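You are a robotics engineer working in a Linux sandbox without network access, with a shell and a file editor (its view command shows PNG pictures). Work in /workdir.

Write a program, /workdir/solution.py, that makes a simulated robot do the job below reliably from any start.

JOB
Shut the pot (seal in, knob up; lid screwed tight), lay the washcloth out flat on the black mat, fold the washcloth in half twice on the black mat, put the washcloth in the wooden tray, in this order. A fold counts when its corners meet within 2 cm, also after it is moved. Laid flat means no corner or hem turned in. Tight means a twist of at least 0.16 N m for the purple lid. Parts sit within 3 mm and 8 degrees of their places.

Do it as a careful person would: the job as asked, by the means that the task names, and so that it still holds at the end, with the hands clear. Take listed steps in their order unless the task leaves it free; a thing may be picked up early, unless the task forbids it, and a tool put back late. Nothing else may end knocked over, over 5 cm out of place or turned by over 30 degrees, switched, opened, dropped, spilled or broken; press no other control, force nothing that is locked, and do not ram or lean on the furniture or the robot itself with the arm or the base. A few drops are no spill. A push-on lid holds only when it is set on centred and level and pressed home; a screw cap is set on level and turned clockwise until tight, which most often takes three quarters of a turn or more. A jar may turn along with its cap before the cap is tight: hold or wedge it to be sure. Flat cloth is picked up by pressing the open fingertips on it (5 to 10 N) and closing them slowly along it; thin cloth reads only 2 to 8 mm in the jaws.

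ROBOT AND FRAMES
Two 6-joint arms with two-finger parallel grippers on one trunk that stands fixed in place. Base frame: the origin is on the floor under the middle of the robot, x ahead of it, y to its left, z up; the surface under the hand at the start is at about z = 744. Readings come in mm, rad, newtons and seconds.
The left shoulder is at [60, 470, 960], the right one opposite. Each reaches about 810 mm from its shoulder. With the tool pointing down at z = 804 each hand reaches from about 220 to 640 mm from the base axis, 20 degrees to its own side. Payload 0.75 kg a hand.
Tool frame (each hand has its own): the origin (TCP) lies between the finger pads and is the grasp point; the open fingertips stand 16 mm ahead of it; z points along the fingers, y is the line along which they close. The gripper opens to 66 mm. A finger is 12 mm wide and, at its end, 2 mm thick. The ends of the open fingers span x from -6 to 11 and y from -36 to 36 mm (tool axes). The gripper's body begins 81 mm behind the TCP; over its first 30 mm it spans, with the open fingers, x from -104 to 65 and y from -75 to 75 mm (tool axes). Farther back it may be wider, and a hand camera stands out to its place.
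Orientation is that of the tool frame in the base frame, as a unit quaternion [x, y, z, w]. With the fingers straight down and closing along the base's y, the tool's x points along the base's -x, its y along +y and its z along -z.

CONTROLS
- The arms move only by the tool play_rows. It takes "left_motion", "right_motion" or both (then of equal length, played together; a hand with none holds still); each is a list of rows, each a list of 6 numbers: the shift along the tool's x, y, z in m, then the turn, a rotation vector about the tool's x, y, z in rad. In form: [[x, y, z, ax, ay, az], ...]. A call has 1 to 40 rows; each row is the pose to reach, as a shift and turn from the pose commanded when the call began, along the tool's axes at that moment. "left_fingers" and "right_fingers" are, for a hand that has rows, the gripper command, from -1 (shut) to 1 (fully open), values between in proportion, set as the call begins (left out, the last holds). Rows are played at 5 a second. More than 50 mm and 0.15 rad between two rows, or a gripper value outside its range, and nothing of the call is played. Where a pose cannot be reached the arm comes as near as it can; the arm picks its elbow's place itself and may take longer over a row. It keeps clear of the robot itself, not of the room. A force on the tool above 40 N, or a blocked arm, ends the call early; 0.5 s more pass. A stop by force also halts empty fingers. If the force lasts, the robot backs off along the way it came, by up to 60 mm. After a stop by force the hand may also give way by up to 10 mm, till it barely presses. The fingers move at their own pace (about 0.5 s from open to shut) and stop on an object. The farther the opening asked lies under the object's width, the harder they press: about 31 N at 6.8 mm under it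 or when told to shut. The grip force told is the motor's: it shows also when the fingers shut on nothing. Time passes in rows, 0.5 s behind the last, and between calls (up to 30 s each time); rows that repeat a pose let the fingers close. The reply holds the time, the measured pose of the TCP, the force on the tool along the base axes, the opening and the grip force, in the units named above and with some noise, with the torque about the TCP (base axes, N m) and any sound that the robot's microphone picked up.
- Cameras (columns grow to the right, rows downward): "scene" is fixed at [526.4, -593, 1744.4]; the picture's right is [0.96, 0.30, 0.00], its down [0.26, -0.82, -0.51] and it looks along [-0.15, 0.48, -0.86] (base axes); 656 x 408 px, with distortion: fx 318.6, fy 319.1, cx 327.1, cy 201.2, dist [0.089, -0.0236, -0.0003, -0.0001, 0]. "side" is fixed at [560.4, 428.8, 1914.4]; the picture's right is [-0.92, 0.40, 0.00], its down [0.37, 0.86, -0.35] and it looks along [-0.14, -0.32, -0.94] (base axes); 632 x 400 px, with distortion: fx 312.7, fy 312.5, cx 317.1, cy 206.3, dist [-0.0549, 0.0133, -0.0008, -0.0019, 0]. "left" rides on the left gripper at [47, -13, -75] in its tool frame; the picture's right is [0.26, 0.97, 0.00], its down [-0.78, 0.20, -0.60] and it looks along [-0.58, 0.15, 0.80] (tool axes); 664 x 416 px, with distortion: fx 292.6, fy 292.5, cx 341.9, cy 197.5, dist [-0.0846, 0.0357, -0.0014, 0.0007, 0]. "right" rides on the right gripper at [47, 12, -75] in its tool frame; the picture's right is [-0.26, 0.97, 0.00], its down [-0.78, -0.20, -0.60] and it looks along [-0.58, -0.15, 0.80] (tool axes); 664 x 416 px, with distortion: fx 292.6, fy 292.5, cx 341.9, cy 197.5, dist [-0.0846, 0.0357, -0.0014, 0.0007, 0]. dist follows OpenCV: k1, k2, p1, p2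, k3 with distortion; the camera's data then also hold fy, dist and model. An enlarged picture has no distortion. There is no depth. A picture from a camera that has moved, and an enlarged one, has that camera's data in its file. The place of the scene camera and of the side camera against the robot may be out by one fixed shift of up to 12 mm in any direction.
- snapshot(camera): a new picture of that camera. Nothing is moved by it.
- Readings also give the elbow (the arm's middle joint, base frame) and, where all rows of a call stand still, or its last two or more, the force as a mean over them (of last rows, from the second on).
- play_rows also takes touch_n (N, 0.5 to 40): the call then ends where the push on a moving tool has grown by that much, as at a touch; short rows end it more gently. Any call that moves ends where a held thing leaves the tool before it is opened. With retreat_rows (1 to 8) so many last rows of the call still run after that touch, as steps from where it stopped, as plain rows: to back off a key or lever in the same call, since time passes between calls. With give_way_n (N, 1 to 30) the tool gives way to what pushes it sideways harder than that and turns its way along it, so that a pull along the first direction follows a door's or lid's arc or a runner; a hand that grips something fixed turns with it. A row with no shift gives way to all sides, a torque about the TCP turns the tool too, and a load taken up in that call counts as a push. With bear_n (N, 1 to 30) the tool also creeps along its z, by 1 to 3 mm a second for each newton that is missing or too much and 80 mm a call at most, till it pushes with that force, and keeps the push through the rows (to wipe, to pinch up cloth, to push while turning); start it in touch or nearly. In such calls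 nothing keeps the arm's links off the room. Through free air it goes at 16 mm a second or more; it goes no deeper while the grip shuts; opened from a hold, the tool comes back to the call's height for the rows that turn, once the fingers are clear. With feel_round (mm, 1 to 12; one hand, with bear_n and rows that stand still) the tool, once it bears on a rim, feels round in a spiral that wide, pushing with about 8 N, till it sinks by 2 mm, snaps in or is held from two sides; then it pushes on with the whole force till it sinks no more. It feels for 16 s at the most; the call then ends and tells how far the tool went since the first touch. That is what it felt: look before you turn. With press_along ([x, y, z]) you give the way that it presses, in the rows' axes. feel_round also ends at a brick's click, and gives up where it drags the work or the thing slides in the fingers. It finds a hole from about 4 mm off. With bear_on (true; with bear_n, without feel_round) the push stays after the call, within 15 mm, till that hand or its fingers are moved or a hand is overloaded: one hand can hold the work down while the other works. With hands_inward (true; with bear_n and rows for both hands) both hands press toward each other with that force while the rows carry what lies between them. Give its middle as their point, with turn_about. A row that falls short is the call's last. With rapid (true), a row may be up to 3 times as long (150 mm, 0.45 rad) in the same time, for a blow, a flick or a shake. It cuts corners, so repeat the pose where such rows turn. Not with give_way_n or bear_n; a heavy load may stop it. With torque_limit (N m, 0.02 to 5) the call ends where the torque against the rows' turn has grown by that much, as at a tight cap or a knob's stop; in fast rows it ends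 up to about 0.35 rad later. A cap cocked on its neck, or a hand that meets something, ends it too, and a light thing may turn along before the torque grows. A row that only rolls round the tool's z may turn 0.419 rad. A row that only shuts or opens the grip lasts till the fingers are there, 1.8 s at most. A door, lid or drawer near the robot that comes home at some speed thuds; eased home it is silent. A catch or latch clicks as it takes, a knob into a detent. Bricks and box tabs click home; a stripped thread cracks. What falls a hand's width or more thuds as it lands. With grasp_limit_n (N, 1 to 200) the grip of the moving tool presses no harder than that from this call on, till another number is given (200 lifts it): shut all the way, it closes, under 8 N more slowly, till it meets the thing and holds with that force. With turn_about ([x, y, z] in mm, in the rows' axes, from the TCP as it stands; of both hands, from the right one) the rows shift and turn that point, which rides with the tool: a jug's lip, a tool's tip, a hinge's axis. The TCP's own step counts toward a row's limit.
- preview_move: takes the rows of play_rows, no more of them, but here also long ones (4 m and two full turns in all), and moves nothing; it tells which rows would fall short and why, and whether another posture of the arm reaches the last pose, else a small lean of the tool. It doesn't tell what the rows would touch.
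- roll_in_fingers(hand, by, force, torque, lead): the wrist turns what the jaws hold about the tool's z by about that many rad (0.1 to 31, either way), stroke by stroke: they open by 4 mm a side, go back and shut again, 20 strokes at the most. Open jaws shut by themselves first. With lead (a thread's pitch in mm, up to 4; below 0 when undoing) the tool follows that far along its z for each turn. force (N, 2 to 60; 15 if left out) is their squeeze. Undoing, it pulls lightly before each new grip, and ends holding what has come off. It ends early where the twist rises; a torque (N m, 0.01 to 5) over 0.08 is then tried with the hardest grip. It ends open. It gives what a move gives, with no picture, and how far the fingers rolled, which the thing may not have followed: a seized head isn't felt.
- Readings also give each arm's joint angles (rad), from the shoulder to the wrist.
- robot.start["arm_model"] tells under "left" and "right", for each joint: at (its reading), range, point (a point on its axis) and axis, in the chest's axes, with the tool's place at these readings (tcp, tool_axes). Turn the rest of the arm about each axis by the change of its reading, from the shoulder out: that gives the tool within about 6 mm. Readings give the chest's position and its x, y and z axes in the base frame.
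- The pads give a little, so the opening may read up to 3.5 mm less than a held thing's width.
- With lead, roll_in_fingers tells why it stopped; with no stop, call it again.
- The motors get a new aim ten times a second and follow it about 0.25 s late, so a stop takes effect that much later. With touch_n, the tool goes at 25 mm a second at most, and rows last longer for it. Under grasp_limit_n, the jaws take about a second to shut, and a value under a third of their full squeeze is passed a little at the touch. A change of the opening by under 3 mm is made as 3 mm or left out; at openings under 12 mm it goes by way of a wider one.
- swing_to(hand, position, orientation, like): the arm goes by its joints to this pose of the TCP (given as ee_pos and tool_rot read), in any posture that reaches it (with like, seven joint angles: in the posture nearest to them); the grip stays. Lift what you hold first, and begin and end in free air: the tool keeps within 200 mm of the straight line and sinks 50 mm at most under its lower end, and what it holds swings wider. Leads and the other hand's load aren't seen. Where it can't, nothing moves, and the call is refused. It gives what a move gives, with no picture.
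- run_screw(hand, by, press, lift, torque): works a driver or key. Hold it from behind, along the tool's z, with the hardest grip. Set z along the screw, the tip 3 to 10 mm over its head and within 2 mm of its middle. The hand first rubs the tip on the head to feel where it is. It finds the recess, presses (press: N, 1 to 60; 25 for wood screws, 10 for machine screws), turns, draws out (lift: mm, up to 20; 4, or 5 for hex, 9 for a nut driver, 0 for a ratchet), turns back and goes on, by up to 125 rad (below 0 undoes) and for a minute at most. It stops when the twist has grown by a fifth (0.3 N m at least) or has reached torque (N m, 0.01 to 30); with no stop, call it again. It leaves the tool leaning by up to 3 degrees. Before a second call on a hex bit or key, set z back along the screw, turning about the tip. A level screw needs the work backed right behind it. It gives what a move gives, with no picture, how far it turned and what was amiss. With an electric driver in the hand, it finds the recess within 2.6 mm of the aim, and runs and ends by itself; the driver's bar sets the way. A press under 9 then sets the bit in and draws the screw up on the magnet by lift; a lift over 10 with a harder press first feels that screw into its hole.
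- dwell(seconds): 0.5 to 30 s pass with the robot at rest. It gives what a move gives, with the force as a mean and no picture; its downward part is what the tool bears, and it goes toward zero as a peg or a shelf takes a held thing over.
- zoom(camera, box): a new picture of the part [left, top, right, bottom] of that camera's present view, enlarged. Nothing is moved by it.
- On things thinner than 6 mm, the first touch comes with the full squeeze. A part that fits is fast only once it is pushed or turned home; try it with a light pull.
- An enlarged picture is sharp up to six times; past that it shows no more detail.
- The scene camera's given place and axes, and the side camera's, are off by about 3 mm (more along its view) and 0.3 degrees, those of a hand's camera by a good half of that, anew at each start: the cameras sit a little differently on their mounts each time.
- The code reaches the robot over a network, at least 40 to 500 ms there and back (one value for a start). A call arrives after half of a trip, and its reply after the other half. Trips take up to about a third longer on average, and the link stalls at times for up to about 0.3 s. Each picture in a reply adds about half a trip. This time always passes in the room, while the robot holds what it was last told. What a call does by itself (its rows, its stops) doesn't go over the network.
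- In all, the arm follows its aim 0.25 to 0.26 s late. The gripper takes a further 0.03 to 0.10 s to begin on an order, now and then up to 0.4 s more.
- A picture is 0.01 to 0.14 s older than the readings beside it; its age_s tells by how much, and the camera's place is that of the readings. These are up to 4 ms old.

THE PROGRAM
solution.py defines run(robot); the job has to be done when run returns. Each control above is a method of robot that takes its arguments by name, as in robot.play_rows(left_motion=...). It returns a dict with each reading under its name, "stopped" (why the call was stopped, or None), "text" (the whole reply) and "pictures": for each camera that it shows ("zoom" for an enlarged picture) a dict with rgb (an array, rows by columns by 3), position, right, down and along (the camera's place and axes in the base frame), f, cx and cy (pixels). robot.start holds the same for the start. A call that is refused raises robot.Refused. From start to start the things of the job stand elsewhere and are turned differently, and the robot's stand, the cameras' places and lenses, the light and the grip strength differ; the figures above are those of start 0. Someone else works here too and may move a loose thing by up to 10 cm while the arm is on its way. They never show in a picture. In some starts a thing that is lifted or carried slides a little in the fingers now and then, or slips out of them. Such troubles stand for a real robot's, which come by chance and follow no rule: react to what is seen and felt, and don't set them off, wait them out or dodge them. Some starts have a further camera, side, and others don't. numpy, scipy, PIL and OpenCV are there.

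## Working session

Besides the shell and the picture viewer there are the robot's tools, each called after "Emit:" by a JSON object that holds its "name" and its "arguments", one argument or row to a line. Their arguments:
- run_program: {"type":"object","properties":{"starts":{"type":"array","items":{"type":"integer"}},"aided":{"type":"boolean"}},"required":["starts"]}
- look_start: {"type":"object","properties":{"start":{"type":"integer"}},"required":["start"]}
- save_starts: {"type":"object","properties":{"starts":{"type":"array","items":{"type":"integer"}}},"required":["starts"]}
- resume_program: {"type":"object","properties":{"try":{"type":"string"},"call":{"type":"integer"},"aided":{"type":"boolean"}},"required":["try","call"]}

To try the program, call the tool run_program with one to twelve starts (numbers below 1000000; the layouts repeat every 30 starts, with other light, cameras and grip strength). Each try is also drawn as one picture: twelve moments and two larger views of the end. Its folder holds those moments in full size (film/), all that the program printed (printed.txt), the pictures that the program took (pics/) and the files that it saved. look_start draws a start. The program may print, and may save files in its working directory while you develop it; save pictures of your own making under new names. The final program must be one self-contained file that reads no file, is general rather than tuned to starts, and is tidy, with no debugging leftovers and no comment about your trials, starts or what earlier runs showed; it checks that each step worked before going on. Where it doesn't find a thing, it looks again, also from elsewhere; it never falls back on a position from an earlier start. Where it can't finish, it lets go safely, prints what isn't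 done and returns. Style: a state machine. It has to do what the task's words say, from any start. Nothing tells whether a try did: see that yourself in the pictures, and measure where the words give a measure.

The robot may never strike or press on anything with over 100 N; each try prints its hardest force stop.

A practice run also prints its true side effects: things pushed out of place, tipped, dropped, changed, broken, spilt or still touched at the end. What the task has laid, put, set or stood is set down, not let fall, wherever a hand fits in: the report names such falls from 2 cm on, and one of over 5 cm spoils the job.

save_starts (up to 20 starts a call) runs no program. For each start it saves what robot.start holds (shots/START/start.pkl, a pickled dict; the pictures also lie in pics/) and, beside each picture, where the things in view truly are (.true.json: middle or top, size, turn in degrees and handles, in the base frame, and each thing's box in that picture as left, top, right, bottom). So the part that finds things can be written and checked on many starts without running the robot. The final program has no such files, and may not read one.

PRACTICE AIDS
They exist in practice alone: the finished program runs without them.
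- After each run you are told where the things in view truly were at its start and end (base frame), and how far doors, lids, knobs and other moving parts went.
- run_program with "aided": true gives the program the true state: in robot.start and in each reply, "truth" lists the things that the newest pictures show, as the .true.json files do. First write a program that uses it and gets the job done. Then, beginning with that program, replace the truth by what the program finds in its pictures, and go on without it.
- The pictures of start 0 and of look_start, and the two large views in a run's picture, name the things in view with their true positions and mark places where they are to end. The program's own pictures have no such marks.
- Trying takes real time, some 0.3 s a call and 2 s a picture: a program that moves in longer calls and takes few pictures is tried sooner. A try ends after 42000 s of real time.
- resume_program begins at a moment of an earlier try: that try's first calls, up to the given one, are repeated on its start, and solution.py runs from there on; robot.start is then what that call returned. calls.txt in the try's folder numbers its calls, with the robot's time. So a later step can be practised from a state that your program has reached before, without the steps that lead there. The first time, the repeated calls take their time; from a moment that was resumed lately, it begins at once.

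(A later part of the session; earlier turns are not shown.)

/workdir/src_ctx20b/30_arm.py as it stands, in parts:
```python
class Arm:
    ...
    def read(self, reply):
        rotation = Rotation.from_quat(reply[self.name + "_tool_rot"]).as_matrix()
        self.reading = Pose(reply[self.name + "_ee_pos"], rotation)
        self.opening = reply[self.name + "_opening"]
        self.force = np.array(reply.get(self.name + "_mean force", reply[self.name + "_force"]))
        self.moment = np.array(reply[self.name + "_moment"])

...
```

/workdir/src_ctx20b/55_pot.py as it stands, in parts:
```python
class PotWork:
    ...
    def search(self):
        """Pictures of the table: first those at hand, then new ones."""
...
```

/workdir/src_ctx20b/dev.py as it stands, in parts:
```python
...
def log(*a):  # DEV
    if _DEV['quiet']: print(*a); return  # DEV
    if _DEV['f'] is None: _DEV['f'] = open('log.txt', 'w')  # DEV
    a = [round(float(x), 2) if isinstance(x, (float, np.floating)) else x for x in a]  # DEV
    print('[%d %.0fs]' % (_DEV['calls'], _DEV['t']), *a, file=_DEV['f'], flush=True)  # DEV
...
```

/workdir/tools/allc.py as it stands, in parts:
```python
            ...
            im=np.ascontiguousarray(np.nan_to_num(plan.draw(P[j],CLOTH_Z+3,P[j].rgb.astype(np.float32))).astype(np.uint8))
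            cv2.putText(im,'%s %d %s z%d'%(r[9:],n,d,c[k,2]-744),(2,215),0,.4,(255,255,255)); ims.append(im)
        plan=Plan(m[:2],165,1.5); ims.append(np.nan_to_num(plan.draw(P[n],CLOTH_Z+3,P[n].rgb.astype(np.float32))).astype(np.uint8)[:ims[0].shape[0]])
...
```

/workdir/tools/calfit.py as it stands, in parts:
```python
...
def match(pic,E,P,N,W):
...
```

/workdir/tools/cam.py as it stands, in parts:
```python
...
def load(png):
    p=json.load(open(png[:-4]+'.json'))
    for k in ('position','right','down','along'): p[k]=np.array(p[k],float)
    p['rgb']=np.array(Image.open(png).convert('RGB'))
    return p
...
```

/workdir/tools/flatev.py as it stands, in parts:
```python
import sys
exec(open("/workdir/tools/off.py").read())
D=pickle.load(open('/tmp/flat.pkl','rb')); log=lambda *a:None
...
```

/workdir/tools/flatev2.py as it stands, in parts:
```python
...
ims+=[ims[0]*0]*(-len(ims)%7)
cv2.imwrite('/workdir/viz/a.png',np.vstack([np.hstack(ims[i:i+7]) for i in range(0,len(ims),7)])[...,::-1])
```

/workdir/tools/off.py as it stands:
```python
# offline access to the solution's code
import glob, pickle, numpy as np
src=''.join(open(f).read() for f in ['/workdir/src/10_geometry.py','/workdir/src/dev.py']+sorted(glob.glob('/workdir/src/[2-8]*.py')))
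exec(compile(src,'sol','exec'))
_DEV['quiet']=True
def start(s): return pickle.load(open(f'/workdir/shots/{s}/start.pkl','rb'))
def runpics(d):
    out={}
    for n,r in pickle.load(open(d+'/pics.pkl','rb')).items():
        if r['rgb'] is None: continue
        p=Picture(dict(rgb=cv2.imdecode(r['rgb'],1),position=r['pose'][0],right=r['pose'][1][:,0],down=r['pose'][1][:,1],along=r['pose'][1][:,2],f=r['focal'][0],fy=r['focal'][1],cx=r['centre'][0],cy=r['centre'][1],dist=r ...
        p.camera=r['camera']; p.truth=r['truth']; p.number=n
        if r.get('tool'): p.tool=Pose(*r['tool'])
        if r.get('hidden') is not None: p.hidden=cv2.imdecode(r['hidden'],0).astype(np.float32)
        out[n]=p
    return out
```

```bash
cd /workdir && awk '/STATE stow/{p=1} p' runs/174_start40/log.txt | grep -v "checkp\|view area" | cut -c1-170; python3 - <<'EOF'
import pickle
P=pickle.load(open('/workdir/runs/174_start40/pics.pkl','rb')); last=None
for n,r in P.items():
    t=r['truth'].get('cloth tray'); k=t and (t['top'],t['yaw'] if 'yaw' in t else None)
    if k!=last: print(n,r['camera'],k); last=k
EOF
awk '/STATE stow/{p=1} p' runs/174_start48/log.txt | grep  "landed\|shut\|close" | cut -c1-170; for s in 46 55 49 50 27 28 29 35; do awk '/STATE stow/{p=1} p' runs/174_start$s/log.txt | grep  "shut" | cut -c1-170; done; awk '/STATE fold_once/{p=1} /STATE stow/{p=0} p' runs/174_start35/log.txt | grep "sheet\|REL\|TAIL\|shut" | cut -c1-170
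```

```text
[241 376s] STATE stow 1
[246 384s] tray [ 613.4 -398.1] 9.0 1.35
[248 389s]   close look right [448.7 -89.7] [ 0.4 -1.5] err [ -30. -153.]
[250 393s]   landed right [447.9 -86.8   2.8] off [1.5 1.9 2.1] yaw 16.15 lean [-2.9  9.9] roll 9.52 [-11.3 -13.1  19.1]
[251 394s]   shut right 6.1 moved [4.4 7.5 4.2] roll 10.17 [-4.  -6.8 15. ]
[252 394s] cloth [[471, 68, 4], [479, 62, 1], [481, 60, 15], [474, 68, 6]] open 0.26 top 24.0 pairs 14 all 17
[253 394s] REL clamped BR [479,62,1] TR-BR [-8,6,3] BL [481,60,15] TL-BL [-7,8,-9] BL-BR [2,-2,14] ALL 16.9 xy 12.8
[254 396s]   carried right 2.9 [ 461.2 -118.1   37.3] off [-2.2 -0.3 -5.7] yaw 16.15 tilt 10.17
[255 396s] tray [ 613.4 -398.1] 9.0 1.33
[256 403s]   carried right 2.9 [ 579.2 -416.2   26.7] off [ 0.7 49.2 14.7] yaw 9.0 tilt 2.39
[257 403s] REL in tray BR [604,-283,-3] TR-BR [-9,7,3] BL [604,-282,11] TL-BL [-7,7,-9] BL-BR [0,1,14] ALL 15.4 xy 11.4
[258 405s]    told: {'right hand out of reach, approached as far as the arm can': "row 1 (row 1: the arm can't take that pose from this posture; short by 0.0 mm and 0.07 
[263 410s] cloth [[602, -293, 0], [611, -300, -3], [612, -301, 11], [605, -292, 2]] open 0.24 top 36.0 pairs 14 all 17
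[263 410s] sheet [ 557.2 -375.5] sides [151.2 130.3 146.3 123.1] fill 0.986 gaps [8.  0.2 3.1 3.1] share 0.211 blunt [21. 13. 13. 10.] turn 15.94
[264 410s] REL stowed BR [611,-300,-3] TR-BR [-9,7,3] BL [612,-301,11] TL-BL [-7,9,-9] BL-BR [1,-1,14] ALL 16.9 xy 12.8
[265 410s] CORNER [265] [ 615.3 -292.4] 752.0
[268 412s] tray [ 645.4 -538.1] 21.0 1.24
[268 412s] TROUBLE stow the cloth does not lie within the tray
[269 412s] HALT stow
[269 412s] real seconds 1164.18
2 left ([615.0, -400.0, 746.0], -83.0)
257 scene ([648.0, -521.0, 746.0], -72.0)
262 right ([646.0, -541.0, 746.0], -70.0)
[267 423s]   close look right [422.7 -86.8] [ 0.2 -0.7] err [ -20.7 -155.6]
[269 427s]   landed right [421.6 -83.2   2.8] off [1.1 1.6 0.3] yaw 17.84 lean [-3.2  9.8] roll 9.81 [ -8.9 -12.2  15.4]
[270 428s]   shut right 3.6 moved [5.8 8.7 4.4] roll 10.16 [-0.2 -3.6 12.6]
[289 455s]   shut right 4.6 moved [5.  6.6 0.5] roll 10.22 [-4.8 -7.4 10.9]
[237 367s]   shut right 4.2 moved [1.9 7.9 2.4] roll 10.06 [-6.4 -8.3 13.6]
[251 425s]   shut right 3.7 moved [2.3 5.7 2.1] roll 9.95 [-4.1 -7.9 14.7]
[256 416s]   shut right 4.5 moved [3.2 4.9 1.6] roll 9.69 [-5.3 -9.2 15. ]
[325 578s]   shut right 6.4 moved [4.2 7.4 2.5] roll 9.77 [-5.7 -8.6 12.3]
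[248 446s]   shut right 4.2 moved [2.  5.3 1.4] roll 9.99 [-5.2 -9.2 13.3]
[249 430s]   shut right 3.0 moved [5.9 8.8 7.1] roll 10.43 [-1.9 -5.8 13.2]
[323 574s]   shut right 2.1 moved [1.5 2.5 0.6] roll 9.78 [-10.3 -11.3  12.4]
[242 443s] REL flat 0 3 2 1 BR [686,-155,1] TR-BR [-296,16,0] BL [702,139,2] TL-BL [-295,14,3]
[248 458s]   shut left 3.1 moved [ 0.1 -0.8  1.5] roll 8.65 [ 6.2 -3.5 11.4]
[248 458s]   shut right 5.7 moved [ 0.8 -1.3  1.4] roll -0.19 [ 4.4  2.6 11.8]
[253 462s] REL hang BR [619,-142,40] TR-BR [-18,4,-3] BL [599,151,49] TL-BL [-12,6,5]
[261 474s] sheet [459.7   5.3] sides [133.1 301.4 146.  299.4] fill 1.014 gaps [7.6 4.4 3.  1.8] share 0.485 blunt [27. 16. 15. 13.] turn -0.69
[262 474s] REL fold1 BR [532,-147,4] TR-BR [-1,8,-2] BL [531,150,2] TL-BL [-13,9,-1]
[264 478s] REL start BR [532,-147,4] TR-BR [-1,8,-2] BL [531,150,2] TL-BL [-13,9,-1]
[270 489s] REL staggered BR [532,-147,4] TR-BR [-1,8,-2] BL [535,140,1] TL-BL [-17,19,0]
[278 510s]   shut right 3.6 moved [6.1 1.4 1.2] roll 7.39 [-6.  -7.5  9.6]
[286 523s]   shut left 2.3 off [ 1.3  0.9 -0.4]
[288 523s] REL pinched BR [529,-139,4] TR-BR [0,8,-3] BL [529,146,17] TL-BL [-13,6,8]
[290 528s] REL hang BR [513,122,16] TR-BR [-16,24,8] BL [504,153,309] TL-BL [-14,3,7]
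[294 535s] REL tail BR [521,84,1] TR-BR [1,-5,2] BL [562,-22,112] TL-BL [-17,4,3]
[295 535s] TAIL not seen
[299 537s] TAIL not seen
[301 541s] REL placed BR [521,84,1] TR-BR [0,-4,2] BL [539,56,17] TL-BL [-15,5,5] BL-BR [18,-28,16] ALL 36.9 xy 33.3
[310 553s] sheet [479.3 -11. ] sides [152.3 147.3 160.1 152.9] fill 0.988 gaps [6.9 3.1 2.4 5.3] share 0.264 blunt [13. 12. 13. 13.] turn 19.25
[311 553s] REL fold2 BR [521,84,1] TR-BR [-3,0,1] BL [539,62,3] TL-BL [-18,10,3] BL-BR [18,-22,2] ALL 30.4 xy 30.4
```

View /workdir/runs/174_start40/film.png

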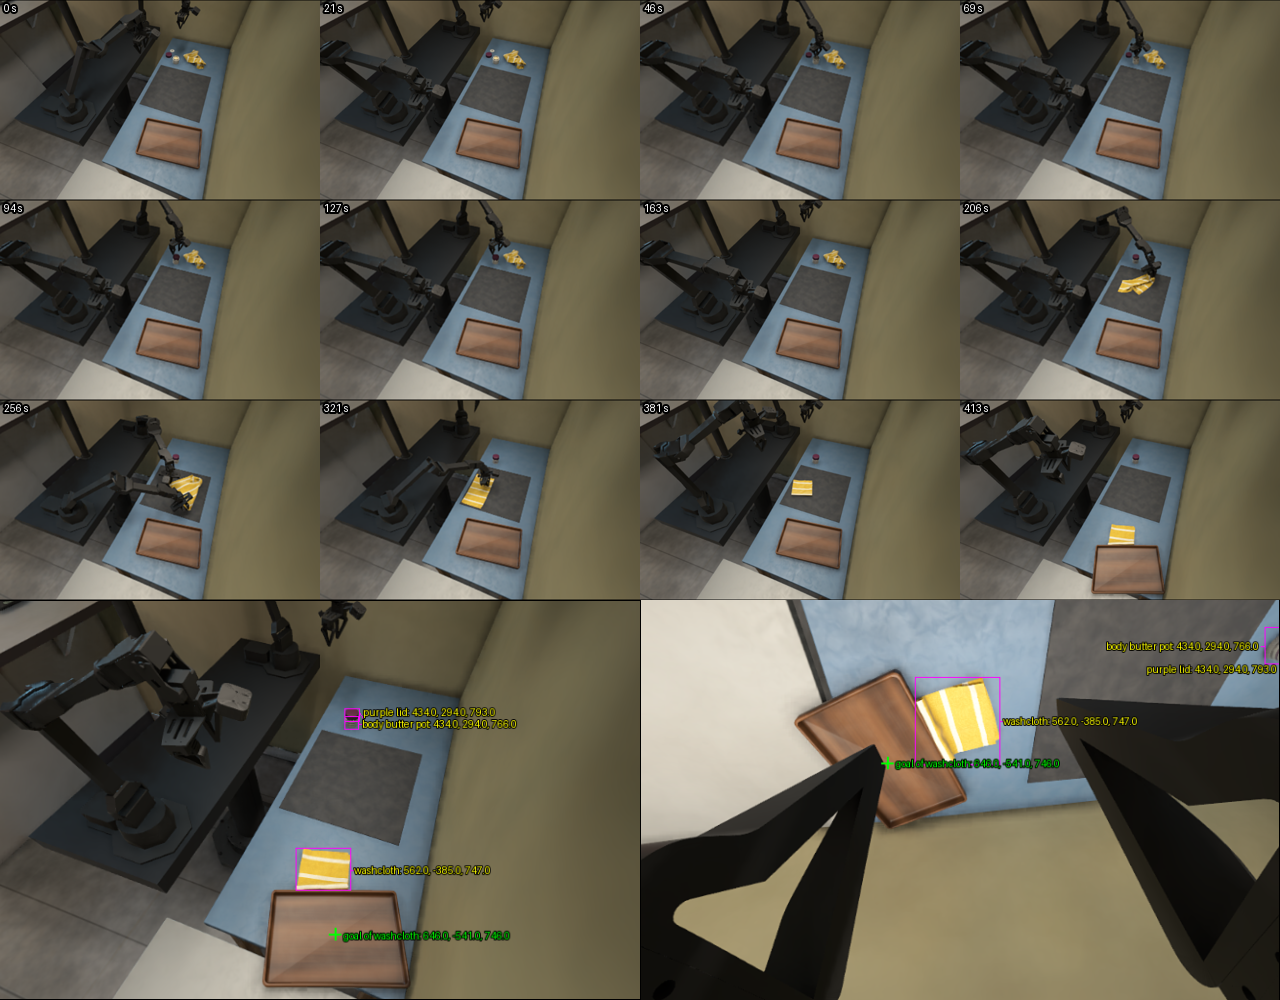

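```bash
cd /workdir && grep CORNER runs/174_start{48,35,46,49}/log.txt | cut -c1-120; cat > tools/cs.py <<'EOF'
import sys,re
exec(open("/workdir/tools/off.py").read())
# cs.py RUN:n,n,.. : raw pictures side by side
rows=[]
for a in sys.argv[1:]:
    r,ns=a.split(':'); P=runpics('/workdir/runs/'+r); ims=[]
    for n in map(int,ns.split(',')):
        im=cv2.resize(P[n].rgb,(400,250),interpolation=cv2.INTER_AREA); cv2.putText(im,'%s %d %s'%(r,n,P[n].camera),(2,12),0,.45,(255,0,0)); ims.append(im)
    rows.append(np.hstack(ims))
w=max(r.shape[1] for r in rows); cv2.imwrite('/workdir/viz/a.png',np.vstack([np.pad(r,((0,0),(0,w-r.shape[1]),(0,0))) for r in rows])[...,::-1])
EOF
grep "^2[5-8][0-9] " runs/174_start48/calls.txt | tr '\n' ';' | sed 's/ s / /g'
```

```text
runs/174_start48/log.txt:[260 410s] CORNER [259, 260] [448.5  73.6] 749.5
runs/174_start48/log.txt:[284 442s] CORNER [284] [ 492.1 -246.9] 752.0
runs/174_start35/log.txt:[313 553s] CORNER [312, 313] [523.6  85.1] 749.5
runs/174_start35/log.txt:[337 591s] CORNER [337] [ 690.5 -266.5] 752.0
runs/174_start46/log.txt:[279 436s] CORNER [278, 279] [480.5  76.9] 749.5
runs/174_start46/log.txt:[303 470s] CORNER [303] [ 561.2 -326.5] 752.0
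runs/174_start49/log.txt:[241 405s] CORNER [240, 241] [461.3  83.2] 749.5
runs/174_start49/log.txt:[265 441s] CORNER [265] [ 535.  -332.5] 752.0
250 402.1 play_rows;251 403.3 play_rows;252 404.5 play_rows;253 406.7 play_rows;254 410.3 play_rows;255 410.4 zoom;256 410.6 zoom;257 410.8 zoom;258 411.1 zoom;259 411.3 zoom;260 411.5 zoom;261 412.8 dwell;262 415.4 play_rows;263 415.5 snapshot;264 417.7 play_rows;265 417.8 snapshot;266 422.7 play_rows;267 422.8 zoom;268 424.5 play_rows;269 426.7 play_rows;270 428.1 play_rows;271 428.2 zoom;272 428.3 zoom;273 430.2 play_rows;274 430.3 snapshot;275 435.8 play_rows;276 435.8 zoom;277 437.3 play_rows;278 438.1 play_rows;279 439.3 play_rows;280 442.5 play_rows;281 442.6 zoom;282 442.8 zoom;283 443.1 zoom;284 443.2 zoom;285 443.4 snapshot;286 444.7 play_rows;287 444.8 snapshot;288 445.6 snapshot;
```

```bash
cd /workdir && python3 tools/cs.py 174_start48:256,259,260 174_start48:267,271,281 174_start35:260,312,313
```

```text
(no output)
```

View /workdir/viz/a.png

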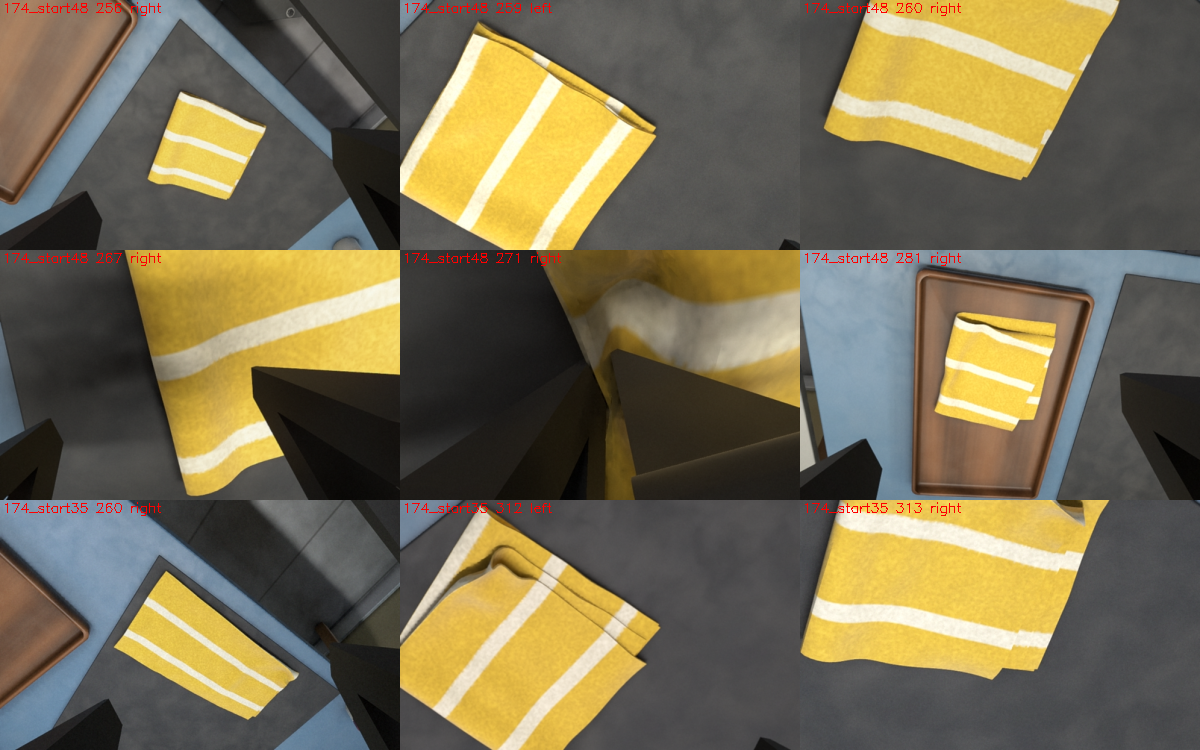

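```bash
cd /workdir && for s in 27 28 29 40 46 48 49 50 55; do awk '/STATE fold_twice/{p=1} /STATE stow/{p=0} p' runs/174_start$s/log.txt | grep "REL" | sed 's/.*REL \([a-z0-9]*\) BR \S* TR-BR \(\S*\) BL \S* TL-BL \(\S*\).*/\1 \2\3/' | cut -c1-40 | sed 's/^\(...\)[a-z0-9]*/\1/' | tr '\n' ' '; echo; done; for s in 27 28 29 40 46 48 49 50 55; do grep "REL placed\|REL fold2" runs/174_start$s/log.txt | sed 's/.*BL-BR \(\S*\).*/\1/' | tr '\n' ' '; grep TAIL runs/174_start$s/log.txt | tail -1 | sed 's/.*notch//' | tr '\n' ' '; grep "REL placed" runs/174_start$s/log.txt | cut -d' ' -f5-8 | tr '\n' ' '; grep -o "off \[.*" runs/174_start$s/log.txt | head -1;  done
```

```text
sta [11,-5,-17][3,-2,-1] sta [13,-5,-17][-6,18,-5] pin [13,-5,-17][2,1,-2] han [1,16,-8][2,2,-2] tai [-6,8,9][2,2,-1] pla [-8,8,2][1,1,-1] fol [-9,10,1][1,2,-6] 
sta [-4,-4,-5][-1,-4,-3] sta [-4,-4,-5][-7,9,-2] pin [-3,-5,-5][-2,-1,-5] han [-10,8,-7][-2,-1,-6] tai [-11,11,8][-1,0,-6] pla [-9,10,8][0,-3,-6] fol [-9,11,0][-6,-1,-6] 
sta [-3,-2,-7][-1,-2,-2] sta [-3,-2,-7][-4,19,-2] pin [-2,-2,-7][-2,5,3] han [-15,44,4][-3,4,3] tai [-4,2,7][-4,3,3] pla [-5,2,7][-4,4,2] fol [-3,3,4][-8,4,-4] 
sta [-1,-4,-10][1,0,-11] sta [0,-4,-11][-1,9,-11] pin [0,-5,-11][1,2,-4] han [-1,15,-4][1,3,-5] tai [-8,6,7][1,3,-5] pla [-8,6,7][0,1,-5] fol [-8,6,3][-1,2,-10] 
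sta [-3,-4,-3][-2,-4,-1] sta [-2,-5,-4][-6,8,1] pin [-1,-5,-4][4,-1,-6] han [-8,13,-10][3,1,-7] tai [-5,8,0][4,0,-6] pla [-5,8,1][3,-2,-7] fol [-11,15,0][1,-1,-2] 
sta [-4,3,-2][-4,1,0] sta [-3,2,-2][-8,16,0] pin [-3,0,-2][-1,0,-4] han [-19,26,-5][-1,0,-4] tai [-7,5,4][-2,0,-4] pla [-7,5,4][-2,-1,-4] fol [-8,5,4][-3,-1,-1] 
sta [-6,-3,-1][-3,-1,-3] sta [-6,-3,-2][-7,12,-3] pin [-4,-4,-2][-2,-1,-4] han [-14,0,-9][-1,0,-5] tai [-12,8,9][-3,-1,-4] pla [-12,8,9][-2,-2,-3] fol [-13,11,3][-5,-1,-4] 
sta [-1,-5,-9][-6,-4,-2] sta [0,-6,-9][-13,17,-2] pin [2,-5,-8][-1,-1,-4] han [-2,13,-6][0,1,-5] tai [-4,8,11][1,0,-5] pla [-4,8,11][0,-2,-5] fol [-3,10,1][-2,0,-3] 
sta [-3,-3,-1][-2,-3,-1] sta [-3,-4,-1][-8,13,0] pin [-2,-4,-1][-1,0,-3] han [4,5,-5][0,0,-4] tai [-6,8,8][0,-1,-4] pla [-6,8,7][-1,-2,-3] fol [-8,12,1][-1,-1,-1] 
[-17,4,28] [-16,11,7]  [-1.7  0.9] at [487.6  83.2] BR [495,76,1] TR-BR [-8,8,2] off [-1.4  0.   0. ]
[-11,3,39] [-4,13,8]  [-1.8  0.7] at [442.2  85.8] BR [453,73,1] TR-BR [-9,10,8] off [5.5 2.3 0. ]
[-2,-10,32] [-2,3,7]  [-1.9  0.3] at [426.4  80.2] BR [432,78,1] TR-BR [-5,2,7] off [ 5.5 -1.3  0. ]
[-6,-2,36] [-5,5,15]  [-9.2  9.6] at [472.9  64.3] BR [479,61,1] TR-BR [-8,6,7] off [-3.9  5.8  0. ]
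[-8,5,31] [-9,15,3]  [-3.1  2. ] at [481.6  65.2] BR [488,60,1] TR-BR [-5,8,1] off [ 0.8 -0.1  0. ]
[-7,-9,34] [-4,1,7]  [-10.    8.6] at [446.3  69.6] BR [450,67,4] TR-BR [-7,5,4] off [-1.3  2.1  0. ]
[-1,2,39] [4,10,4]  [-12.6  13.5] at [450.5  72.1] BR [457,67,3] TR-BR [-12,8,9] off [ 5.7 12.2  0. ]
[0,3,38] [2,12,6]  [-1.8  0.4] at [433.5  80.1] BR [436,70,1] TR-BR [-4,8,11] off [6.4 2.8 0. ]
[-13,3,29] [-11,12,4]  [-1.3  1.4] at [489.1  74.9] BR [496,68,1] TR-BR [-6,8,7] off [-6.4 14.9  0. ]
```

```bash
cd /workdir && cat > tools/qs.py <<'EOF'
import sys,glob,re,numpy as np
rows=[]
for d in sorted(sum((glob.glob('/workdir/runs/%s*'%a) for a in sys.argv[1:]),[])):
    try: L=open(d+'/log.txt').read().split('\n')
    except: continue
    sh=None;notch=''
    for i,l in enumerate(L):
        if '] sheet' in l: sh=l
        if 'TAIL' in l: notch=re.search(r'notch \[(.*?)\]',l); notch='%.0f'%np.linalg.norm(np.array(notch[1].split(),float)) if notch else '-'
        m=re.search(r'REL (fold2|stowed) BR \S+ TR-BR (\S+) BL \S+ TL-BL (\S+) BL-BR (\S+) ALL (\S+)',l)
        if m and sh:
            s=np.array(re.search(r'sides \[(.*?)\]',sh)[1].split(),float); f=re.search(r'fill (\S+)',sh)[1]; c='C' if 'CORNER' in L[i+1]+L[min(i+2,len(L)-1)] else ' '
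            rows.append((float(m[5]),'%s %s %s %s T%s t%s B%s %s f%s n%s %s'%(d.split('/')[-1].replace('start','').ljust(6),re.match(r'\[(\d+)',sh)[1],m[1][:1],m[5].rjust(4),m[2].ljust(11),m[3].ljust(11),m[4].ljust(12),s.round().astype(int),f[:4],notch,c)))
for r in sorted(rows): print(r[1])
EOF
python3 tools/qs.py 16 17
```

```text
174_29 261 s  8.2 T[-2,3,4]    t[-4,3,-2]   B[-2,1,6]     [149 145 147 145] f1.00 n2 C
174_48 257 f 10.2 T[-8,5,4]    t[-3,-1,-1]  B[-4,1,7]     [144 144 154 145] f0.98 n13 C
162_0  205 s 10.4 T[-3,9,1]    t[-1,3,-4]   B[1,7,7]      [149 146 144 148] f0.97 n4  
174_50 268 s 10.5 T[1,7,2]     t[1,-1,-2]   B[5,7,6]      [155 145 149 150] f0.96 n2 C
174_27 337 s 11.2 T[-2,7,1]    t[0,3,-6]    B[-5,6,8]     [148 143 148 149] f0.97 n2 C
162_12 281 f 11.3 T[-4,9,2]    t[-3,3,-7]   B[-4,1,10]    [142 147 149 152] f1.02 n2  
174_28 260 s 11.7 T[-6,10,1]   t[-1,0,-4]   B[-4,8,6]     [146 151 148 147] f0.98 n2 C
174_46 301 s 11.7 T[-2,11,0]   t[0,0,-2]    B[-1,11,4]    [146 146 146 143] f0.99 n4 C
174_55 249 s 11.8 T[-3,8,1]    t[-1,0,-1]   B[-5,10,3]    [152 142 147 144] f0.98 n2 C
162_24 263 s 12.2 T[-2,11,-1]  t[-2,-1,-6]  B[-1,10,7]    [147 142 143 147] f1.01 n19  
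174_29 236 f 12.6 T[-3,3,4]    t[-8,4,-4]   B[-2,3,7]     [150 142 153 140] f1.00 n2 C
170_13 251 s 13.2 T[0,9,1]     t[2,3,-8]    B[4,6,11]     [150 144 148 146] f0.97 n2 C
171_13 228 f 13.4 T[-4,9,1]    t[-2,2,-6]   B[-4,8,10]    [147 141 153 146] f0.97 n2 C
161_24 203 s 13.5 T[-4,2,2]    t[0,1,-9]    B[6,1,11]     [155 143 147 149] f1.02 n  
171_13 251 s 13.5 T[1,10,0]    t[0,2,-6]    B[1,9,10]     [148 145 148 147] f0.97 n2 C
162_2  220 f 13.6 T[-6,7,0]    t[-2,1,-3]   B[1,-3,6]     [145 142 151 152] f1.00 n12  
174_50 243 f 13.6 T[-3,10,1]   t[-2,0,-3]   B[2,12,6]     [150 139 152 147] f0.98 n2 C
160_24 191 s 13.8 T[-2,2,2]    t[0,0,-10]   B[8,-1,11]    [158 142 145 146] f0.99 n  
170_13 228 f 13.9 T[-5,10,1]   t[0,4,-8]    B[0,7,12]     [152 135 153 147] f0.99 n2 C
168_21 474 f 14.5 T[-12,8,1]   t[-4,1,-1]   B[-5,7,3]     [148 147 151 148] f0.99 n17 C
174_49 263 s 15.7 T[-5,11,3]   t[-2,1,-3]   B[7,1,4]      [157 150 147 141] f0.97 n18 C
174_28 235 f 15.8 T[-9,11,0]   t[-6,-1,-6]  B[-4,13,8]    [146 136 149 139] f1.03 n2 C
174_40 238 f 16.6 T[-8,6,3]    t[-1,2,-10]  B[-5,5,15]    [145 138 150 146] f1.01 n13 C
174_55 224 f 16.8 T[-8,12,1]   t[-1,-1,-1]  B[-11,12,4]   [149 140 150 149] f0.98 n2 C
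174_40 263 s 16.9 T[-9,7,3]    t[-7,9,-9]   B[1,-1,14]    [151 130 146 123] f0.98 n13 C
174_49 238 f 17.3 T[-13,11,3]  t[-5,-1,-4]  B[4,10,4]     [155 140 154 148] f0.97 n18 C
162_2  259 s 18.2 T[-1,0,2]    t[-2,0,-3]   B[7,-16,5]    [156 150 145 156] f0.99 n12  
162_24 224 f 18.5 T[-12,14,-2] t[-2,-2,-5]  B[-11,7,6]    [137 150 149 148] f1.01 n19  
168_15 254 f 18.6 T[-10,15,-4] t[1,-1,-5]   B[-13,13,3]   [139 137 147 145] f1.01 n2 C
174_46 276 f 18.6 T[-11,15,0]  t[1,-1,-2]   B[-9,15,3]    [140 141 153 154] f0.99 n4 C
168_13 222 f 19.2 T[-12,15,0]  t[-3,3,-8]   B[-7,7,11]    [143 146 152 150] f0.99 n17 C
162_0  166 f 19.9 T[-13,15,1]  t[0,-2,-5]   B[-9,12,8]    [143 142 149 148] f0.99 n4  
174_27 312 f 20.6 T[-9,10,1]   t[1,2,-6]    B[-16,11,7]   [139 140 146 151] f0.99 n2 C
168_13 246 s 23.7 T[-6,19,0]   t[-8,17,-7]  B[4,0,10]     [150 143 144 168] f1.00 n17 C
162_3  186 s 24.6 T[-9,18,4]   t[2,1,-2]    B[-24,2,5]    [138 144 135 148] f1.12 n30  
168_4  418 f 26.4 T[-17,20,-3] t[-1,0,-10]  B[-13,19,7]   [142 130 149 160] f0.99 n20 C
163_12 331 s 26.6 T[-2,4,6]    t[-1,4,-4]   B[-7,-22,8]   [148 165 146 159] f1.00 n  
162_3  147 f 27.5 T[-12,12,4]  t[1,-2,-2]   B[-27,2,5]    [144 131 150 149] f1.03 n30  
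168_7  309 s 27.6 T[-19,20,0]  t[-1,0,-3]   B[-4,13,3]    [151 148 144 151] f0.97 n29 C
164_12 328 s 27.7 T[-3,3,3]    t[3,21,-4]   B[-11,-23,8]  [147 150 144 156] f0.99 n  
168_7  285 f 29.8 T[-25,16,-3] t[-1,-4,-2]  B[-11,20,-1]  [149 154 149 144] f0.99 n29 C
174_35 310 f 30.4 T[-3,0,1]    t[-18,10,3]  B[18,-22,2]   [152 147 160 153] f0.98 n- C
162_12 336 s 31.4 T[-2,6,3]    t[-9,28,-4]  B[-1,-25,8]   [147 147 147 158] f0.99 n2  
162_14 189 f 34.8 T[-31,9,13]  t[1,-1,-6]   B[-4,6,7]     [153 140 151 144] f1.03 n15  
174_35 335 s 38.3 T[-1,0,2]    t[-4,32,-1]  B[0,-38,5]    [147 151 140 158] f1.01 n- C
174_48 282 s 41.9 T[-4,4,3]    t[-26,31,4]  B[24,-27,0]   [142 143 147 159] f1.07 n13 C
162_14 228 s 50.4 T[-22,16,11] t[-5,11,-2]  B[15,-16,-1]  [160 142 151 137] f1.09 n15  
168_15 278 s 55.2 T[3,54,-11]  t[1,4,-3]    B[3,50,-7]    [146 131 136 156] f0.95 n2 C
```

```bash
cd /workdir && ls && wc -l src/*.py && cat src/55_pot.py
```

```text
__pycache__
build
exp
lg
mk
old
pics
queue.txt
rl
runs
sh
shots
show
solution.py
src
src_ctx11
src_ctx13
src_ctx15
src_ctx16
src_ctx18
src_ctx19
src_ctx20a
src_ctx20b
src_ctx8
start0
tools
v
viz
   111 src/10_geometry.py
   201 src/20_picture.py
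   323 src/30_arm.py
    80 src/40_survey.py
    89 src/50_rounds.py
   227 src/55_pot.py
   258 src/60_clothview.py
    33 src/62_tray.py
   285 src/70_hand.py
   455 src/75_cloth.py
   171 src/90_main.py
   142 src/dev.py
  2375 total
class PotWork:
    """Finds, carries and fits the pot's parts with the left hand."""

    TRAVEL_Z = TABLE_Z + 105
    # Where to look, from the mat's middle.
    SEARCH = ((-110, 330), (-200, 290), (-110, 520), (-110, 140), (90, 330), (90, 520), (90, 140), (-200, 420), (-110, -40))
    # From the TCP to where the camera sees the pot past a held part.
    ASIDE = np.array([28.0, 72.0, 0.0])
    KNOB_WIDTH, KNOB_HEIGHT, SEAL_DEPTH = 12.4, 12.0, 6.0
    LID_WIDTH, LID_DEPTH, THREAD_PITCH = 55.0, 5.0, 4.0
    SPREAD, TIGHT, HARD_PRESS = 38.0, 0.2, 32.5
    ROOM_TO_TURN = 105.0

    def __init__(self, rig, mat):
        self.rig, self.mat, self.arm = rig, mat, rig.left
        self.overviews = []
        self.pot = None
        self.taken_from = None

    def travel(self, pose, opening=None):
        """Up, across above everything on the table, and down to pose."""
        high = [end.shifted(max(0.0, self.TRAVEL_Z - end.tip[2]) * UP) for end in (self.arm.pose, pose)]
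        return self.rig.move({self.arm: [high[0], halfway(self.arm, *high), high[1], pose]}, rest=2,
                             openings=None if opening is None else {self.arm: opening})

    def search(self):
        """Pictures of the table: first those at hand, then new ones."""
        yield from self.overviews[::-1][:3]
        for place in self.SEARCH:
            self.rig.move({self.arm: [lifted(self.arm, 860), watch_pose(self.arm, self.mat.place(place), 400)]},
                          speed=200, rest=2, openings={self.arm: FULL_OPENING})
            self.overviews.append(self.rig.look(self.arm.name))
            yield self.overviews[-1]

    def sightings(self, part):
        """Places where the part seems to stand: first the clear ones, then the faint ones."""
        plan, tried = Plan(self.mat.place([30, 280]), [300, 380], 2), []
        for least in (0.45, 0.3, 0.2):
            for picture in self.search() if least == 0.45 else self.overviews[-len(self.SEARCH):]:
                foot = part.spot(picture, plan, least, tried)
                log("spot", part.name, foot)  # DEV
                if foot is not None:
                    tried.append(foot)
                    yield foot, picture

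    def grip_axes(self, part, foot, picture=None):
        """The hand's axes that keep it clear of the walls, and the fingers clear of what the picture shows; None if none do."""
        around = np.array([[x, side * (part.radius + y), 0.0]
                           for x in (-12, 0, 12) for y in range(6, 46, 4) for side in (-1, 1)])
        for tilt in (0.0, -0.15, -0.3, -0.45):
            choices = []
            for change in np.arange(-2.4, 2.41, 0.1):
                yaw, cost = self.arm.azimuth(foot) + change, 0.3 * abs(change)
                if picture is not None:
                    colour = picture.sample(picture.project(foot + around @ tool_axes(yaw).T)[None])
                    cost += 4 * (~(is_table(colour) | (colour[..., 2] < -0.3) & ~is_purple(colour))).mean()
                if self.arm.reaches(Pose.with_tip(foot, tool_axes(yaw, tilt))):
                    choices.append((cost, yaw))
            if choices:
                log("grip yaw", np.degrees(min(choices)[1]), "tilt", tilt, "cost", min(choices)[0])  # DEV
                return tool_axes(min(choices)[1], tilt)
        return None

    def measure(self, part, foot, **options):
        self.close_up = self.rig.look_at(self.arm.name, part.box(foot, 14))
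        return part.measure(self.close_up, foot, **options)

    def hover(self, part, known=None):
        """Brings the open hand over the part, trying a known place first; returns the part's exact place."""
        for foot, picture in chain([] if known is None else [(known, None)], self.sightings(part)):
            above = foot + (part.height + 30) * UP
            if length(self.arm.pose.tip - above) > 12 or self.arm.opening < FULL_OPENING - 5:
                axes = self.grip_axes(part, foot, picture)
                if axes is None:
                    continue
                self.travel(Pose.with_tip(above, axes), FULL_OPENING)
            foot = self.measure(part, at_height(foot, TABLE_Z), rise=2.0)
            if foot is not None:
                return foot
        raise Trouble(f"the {part.name} was not found within reach")

    def grasp(self, foot, axes, clear_height, grip_height, width):
        """Shuts the fingers on a round thing at grip_height over its foot; returns the foot in the tool frame."""
        arm, rig = self.arm, self.rig
        grip = Pose.with_tip(foot + grip_height * UP, axes)
        above = grip.shifted((clear_height - grip_height + 6) * UP)
        rig.move({arm: [halfway(arm, arm.pose, above.shifted(20 * UP)), above.shifted(20 * UP), above]},
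                 speed=100, rest=2, openings={arm: width + 18})
        if rig.settle(arm, grip, 2.0, speed=50) or arm.pose.p[2] - grip.p[2] > 4:
            raise Trouble("the fingers came down on something")
        rig.shut([arm])
        log("   shut", arm.opening)  # DEV
        if abs(arm.opening + 1.5 - width) > 4:
            raise Trouble("the fingers did not close on the part")
        return arm.pose.R.T @ (foot - arm.pose.p)

    def pick(self, part, grip_height, width):
        held = self.grasp(self.hover(part), self.arm.pose.R, part.height, grip_height, width)
        self.taken_from = self.arm.pose
        return held

    def let_go(self, opening=FULL_OPENING):
        self.rig.ease([self.arm])
        self.rig.still([self.arm], 2, {self.arm: opening})
        self.rig.move({self.arm: self.arm.pose.shifted(42 * UP)}, speed=80, rest=1)
        self.taken_from = None

    def put_back(self):
        """Sets a part that is still in the fingers down where it was taken."""
        if self.taken_from is not None and self.arm.opening > 6:
            self.travel(self.taken_from.shifted(25 * UP))
            self.rig.move({self.arm: self.taken_from}, speed=30, rest=1, touching=True)
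        self.let_go(min(FULL_OPENING, self.arm.opening + 12))

    def bring(self, part, held):
        """Carries the held part to just over the pot; returns the pose in which its foot is level with the rim."""
        arm, rig = self.arm, self.rig
        start = arm.pose.R
        for change in sorted(np.arange(-2.4, 2.41, 0.1), key=abs):
            axes = turn((arm.azimuth(self.pot) + change - bearing(-start[:, 0])) * UP) @ start
            over = Pose(self.pot + (POT.height + 22) * UP - axes @ held, axes)
            aside = over.shifted(-at_height(axes @ self.ASIDE, 0.0))
            if arm.reaches(over.shifted(-40 * UP)) and arm.reaches(aside):
                break
        else:
            raise Trouble("the pot is out of reach")
        if self.travel(aside):
            raise Trouble(f"the {part.name} did not get to the pot")
        foot = self.measure(part, arm.pose.p + arm.pose.R @ held, reach=6.0, rise=6.0, held=True)
        if foot is None:
            raise Trouble(f"the {part.name} does not sit in the fingers")
        log("held", held, arm.pose.R.T @ (foot - arm.pose.p))  # DEV
        held = arm.pose.R.T @ (foot - arm.pose.p)
        pot = self.measure(POT, self.pot)
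        if pot is None:
            raise Trouble("the pot has moved")
        self.pot = pot
        level = Pose(pot + POT.height * UP - axes @ held, axes)
        rig.move({arm: [level.shifted(22 * UP), level.shifted(8 * UP)]}, speed=80, rest=2)
        if rig.settle(arm, level.shifted(3 * UP), speed=40):
            raise Trouble(f"the {part.name} did not get to the pot")
        return level

    def find_open_pot(self):
        """Looks into the pot; True if the seal is not in it."""
        self.pot = self.hover(POT, self.pot)
        return POT.coloured(self.close_up, self.pot, is_butter) > POT.coloured(self.close_up, self.pot, is_white)

    def insert_seal(self):
        level = self.bring(SEAL, self.pick(SEAL, 4.5, self.KNOB_WIDTH))
        seat = level.shifted(-self.SEAL_DEPTH * UP)
        self.rig.move({self.arm: seat}, speed=25, rest=1, touching=True)
        self.rig.press(self.arm, seat, 16)
        self.let_go(24)

    def press_seal(self):
        """Presses on the knob with the shut fingers; returns how much higher it stands than that of a seal that is home."""
        arm, rig = self.arm, self.rig
        top = self.pot + (POT.height - self.SEAL_DEPTH + self.KNOB_HEIGHT) * UP
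        touch = Pose(top - arm.pose.R @ lowest_nip(tilt_of(arm.pose.R)), arm.pose.R)
        rig.move({arm: touch.shifted(12 * UP)}, speed=80, rest=2, openings={arm: 0})
        rig.settle(arm, touch.shifted(6 * UP), 1.8, speed=40)
        rig.press(arm, touch, self.HARD_PRESS)
        rise = arm.pose.p[2] - touch.p[2]
        log("knob rise", rise)  # DEV
        self.let_go(0)
        return rise

    def make_room(self):
        """Shifts the pot from a wall that would keep the hand from turning."""
        shift = at_height(np.minimum(self.arm.walls - self.ROOM_TO_TURN - self.pot[:2], 0.0), 0.0)
        if length(shift) > 5:
            self.grasp(self.hover(POT, self.pot), self.arm.pose.R, POT.height + 8, 28.0, self.LID_WIDTH - 1)
            start = self.arm.pose
            self.rig.move({self.arm: [start.shifted(4 * UP), start.shifted(shift + 4 * UP), start.shifted(shift)]},
                          speed=50, rest=2)
            self.let_go()
            self.pot = self.hover(POT, self.pot + shift)

    def set_lid_on(self):
        level = self.bring(LID, self.pick(LID, 6.0, self.LID_WIDTH))
        seat = level.shifted(-self.LID_DEPTH * UP)
        self.rig.move({self.arm: seat}, speed=25, rest=1, touching=True)
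        self.rig.press(self.arm, seat, 10)
        log("lid rise", self.arm.pose.p[2] - seat.p[2])  # DEV
        if self.arm.pose.p[2] - seat.p[2] > 2.8:
            raise Trouble("the lid did not go over the neck")
        self.let_go()

    def free_rolls(self, tip):
        """The longest run of angles from the arm's own heading, clockwise, at which the hand has room."""
        runs = [[]]
        for change in np.arange(2.4, -2.41, -0.12):
            if self.arm.reaches(Pose.with_tip(tip, tool_axes(self.arm.azimuth(tip) + change))):
                runs[-1].append(change)
            else:
                runs.append([])
        if max(map(len, runs)) < 5:
            raise Trouble("there is no room to turn the lid")
        return max(runs, key=len)

    def turn_lid(self):
        """One clockwise stroke with the spread fingertips on the lid, pressing so that the pot stays.

        Returns how far it turned and whether the lid came tight."""
        arm, rig = self.arm, self.rig
        self.pot = self.hover(CAPPED_POT, self.pot)
        top = self.pot + CAPPED_POT.height * UP
        rolls = self.free_rolls(top)
        touch = Pose.with_tip(top, tool_axes(arm.azimuth(top) + rolls[0]))
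        above = touch.shifted(25 * UP)
        rig.move({arm: [halfway(arm, arm.pose, above), above]}, openings={arm: self.SPREAD})
        rig.settle(arm, touch.shifted(6 * UP), 1.5, speed=50)
        if rig.press(arm, touch, self.HARD_PRESS):
            raise Trouble("the fingertips did not come to bear on the lid")
        pushed, first = arm.aim, arm.roll(arm.pose)
        path = [Pose(pushed.p - self.THREAD_PITCH * angle / (2 * np.pi) * UP, pushed.R @ turn(angle * UP))
                for angle in rolls[0] - np.array(rolls[1:])]
        z0 = arm.pose.tip[2]  # DEV
        stopped = rig.play({arm: path}, touching=True, torque_limit=self.TIGHT)
        turned = first - arm.roll(arm.pose)
        log("stroke", np.degrees(turned), arm.force, arm.moment * 100, z0, arm.pose.tip - self.pot)  # DEV
        self.pot = at_height(arm.pose.tip, TABLE_Z)
        self.let_go(self.SPREAD)
        return turned, "torque" in (stopped or "")
```

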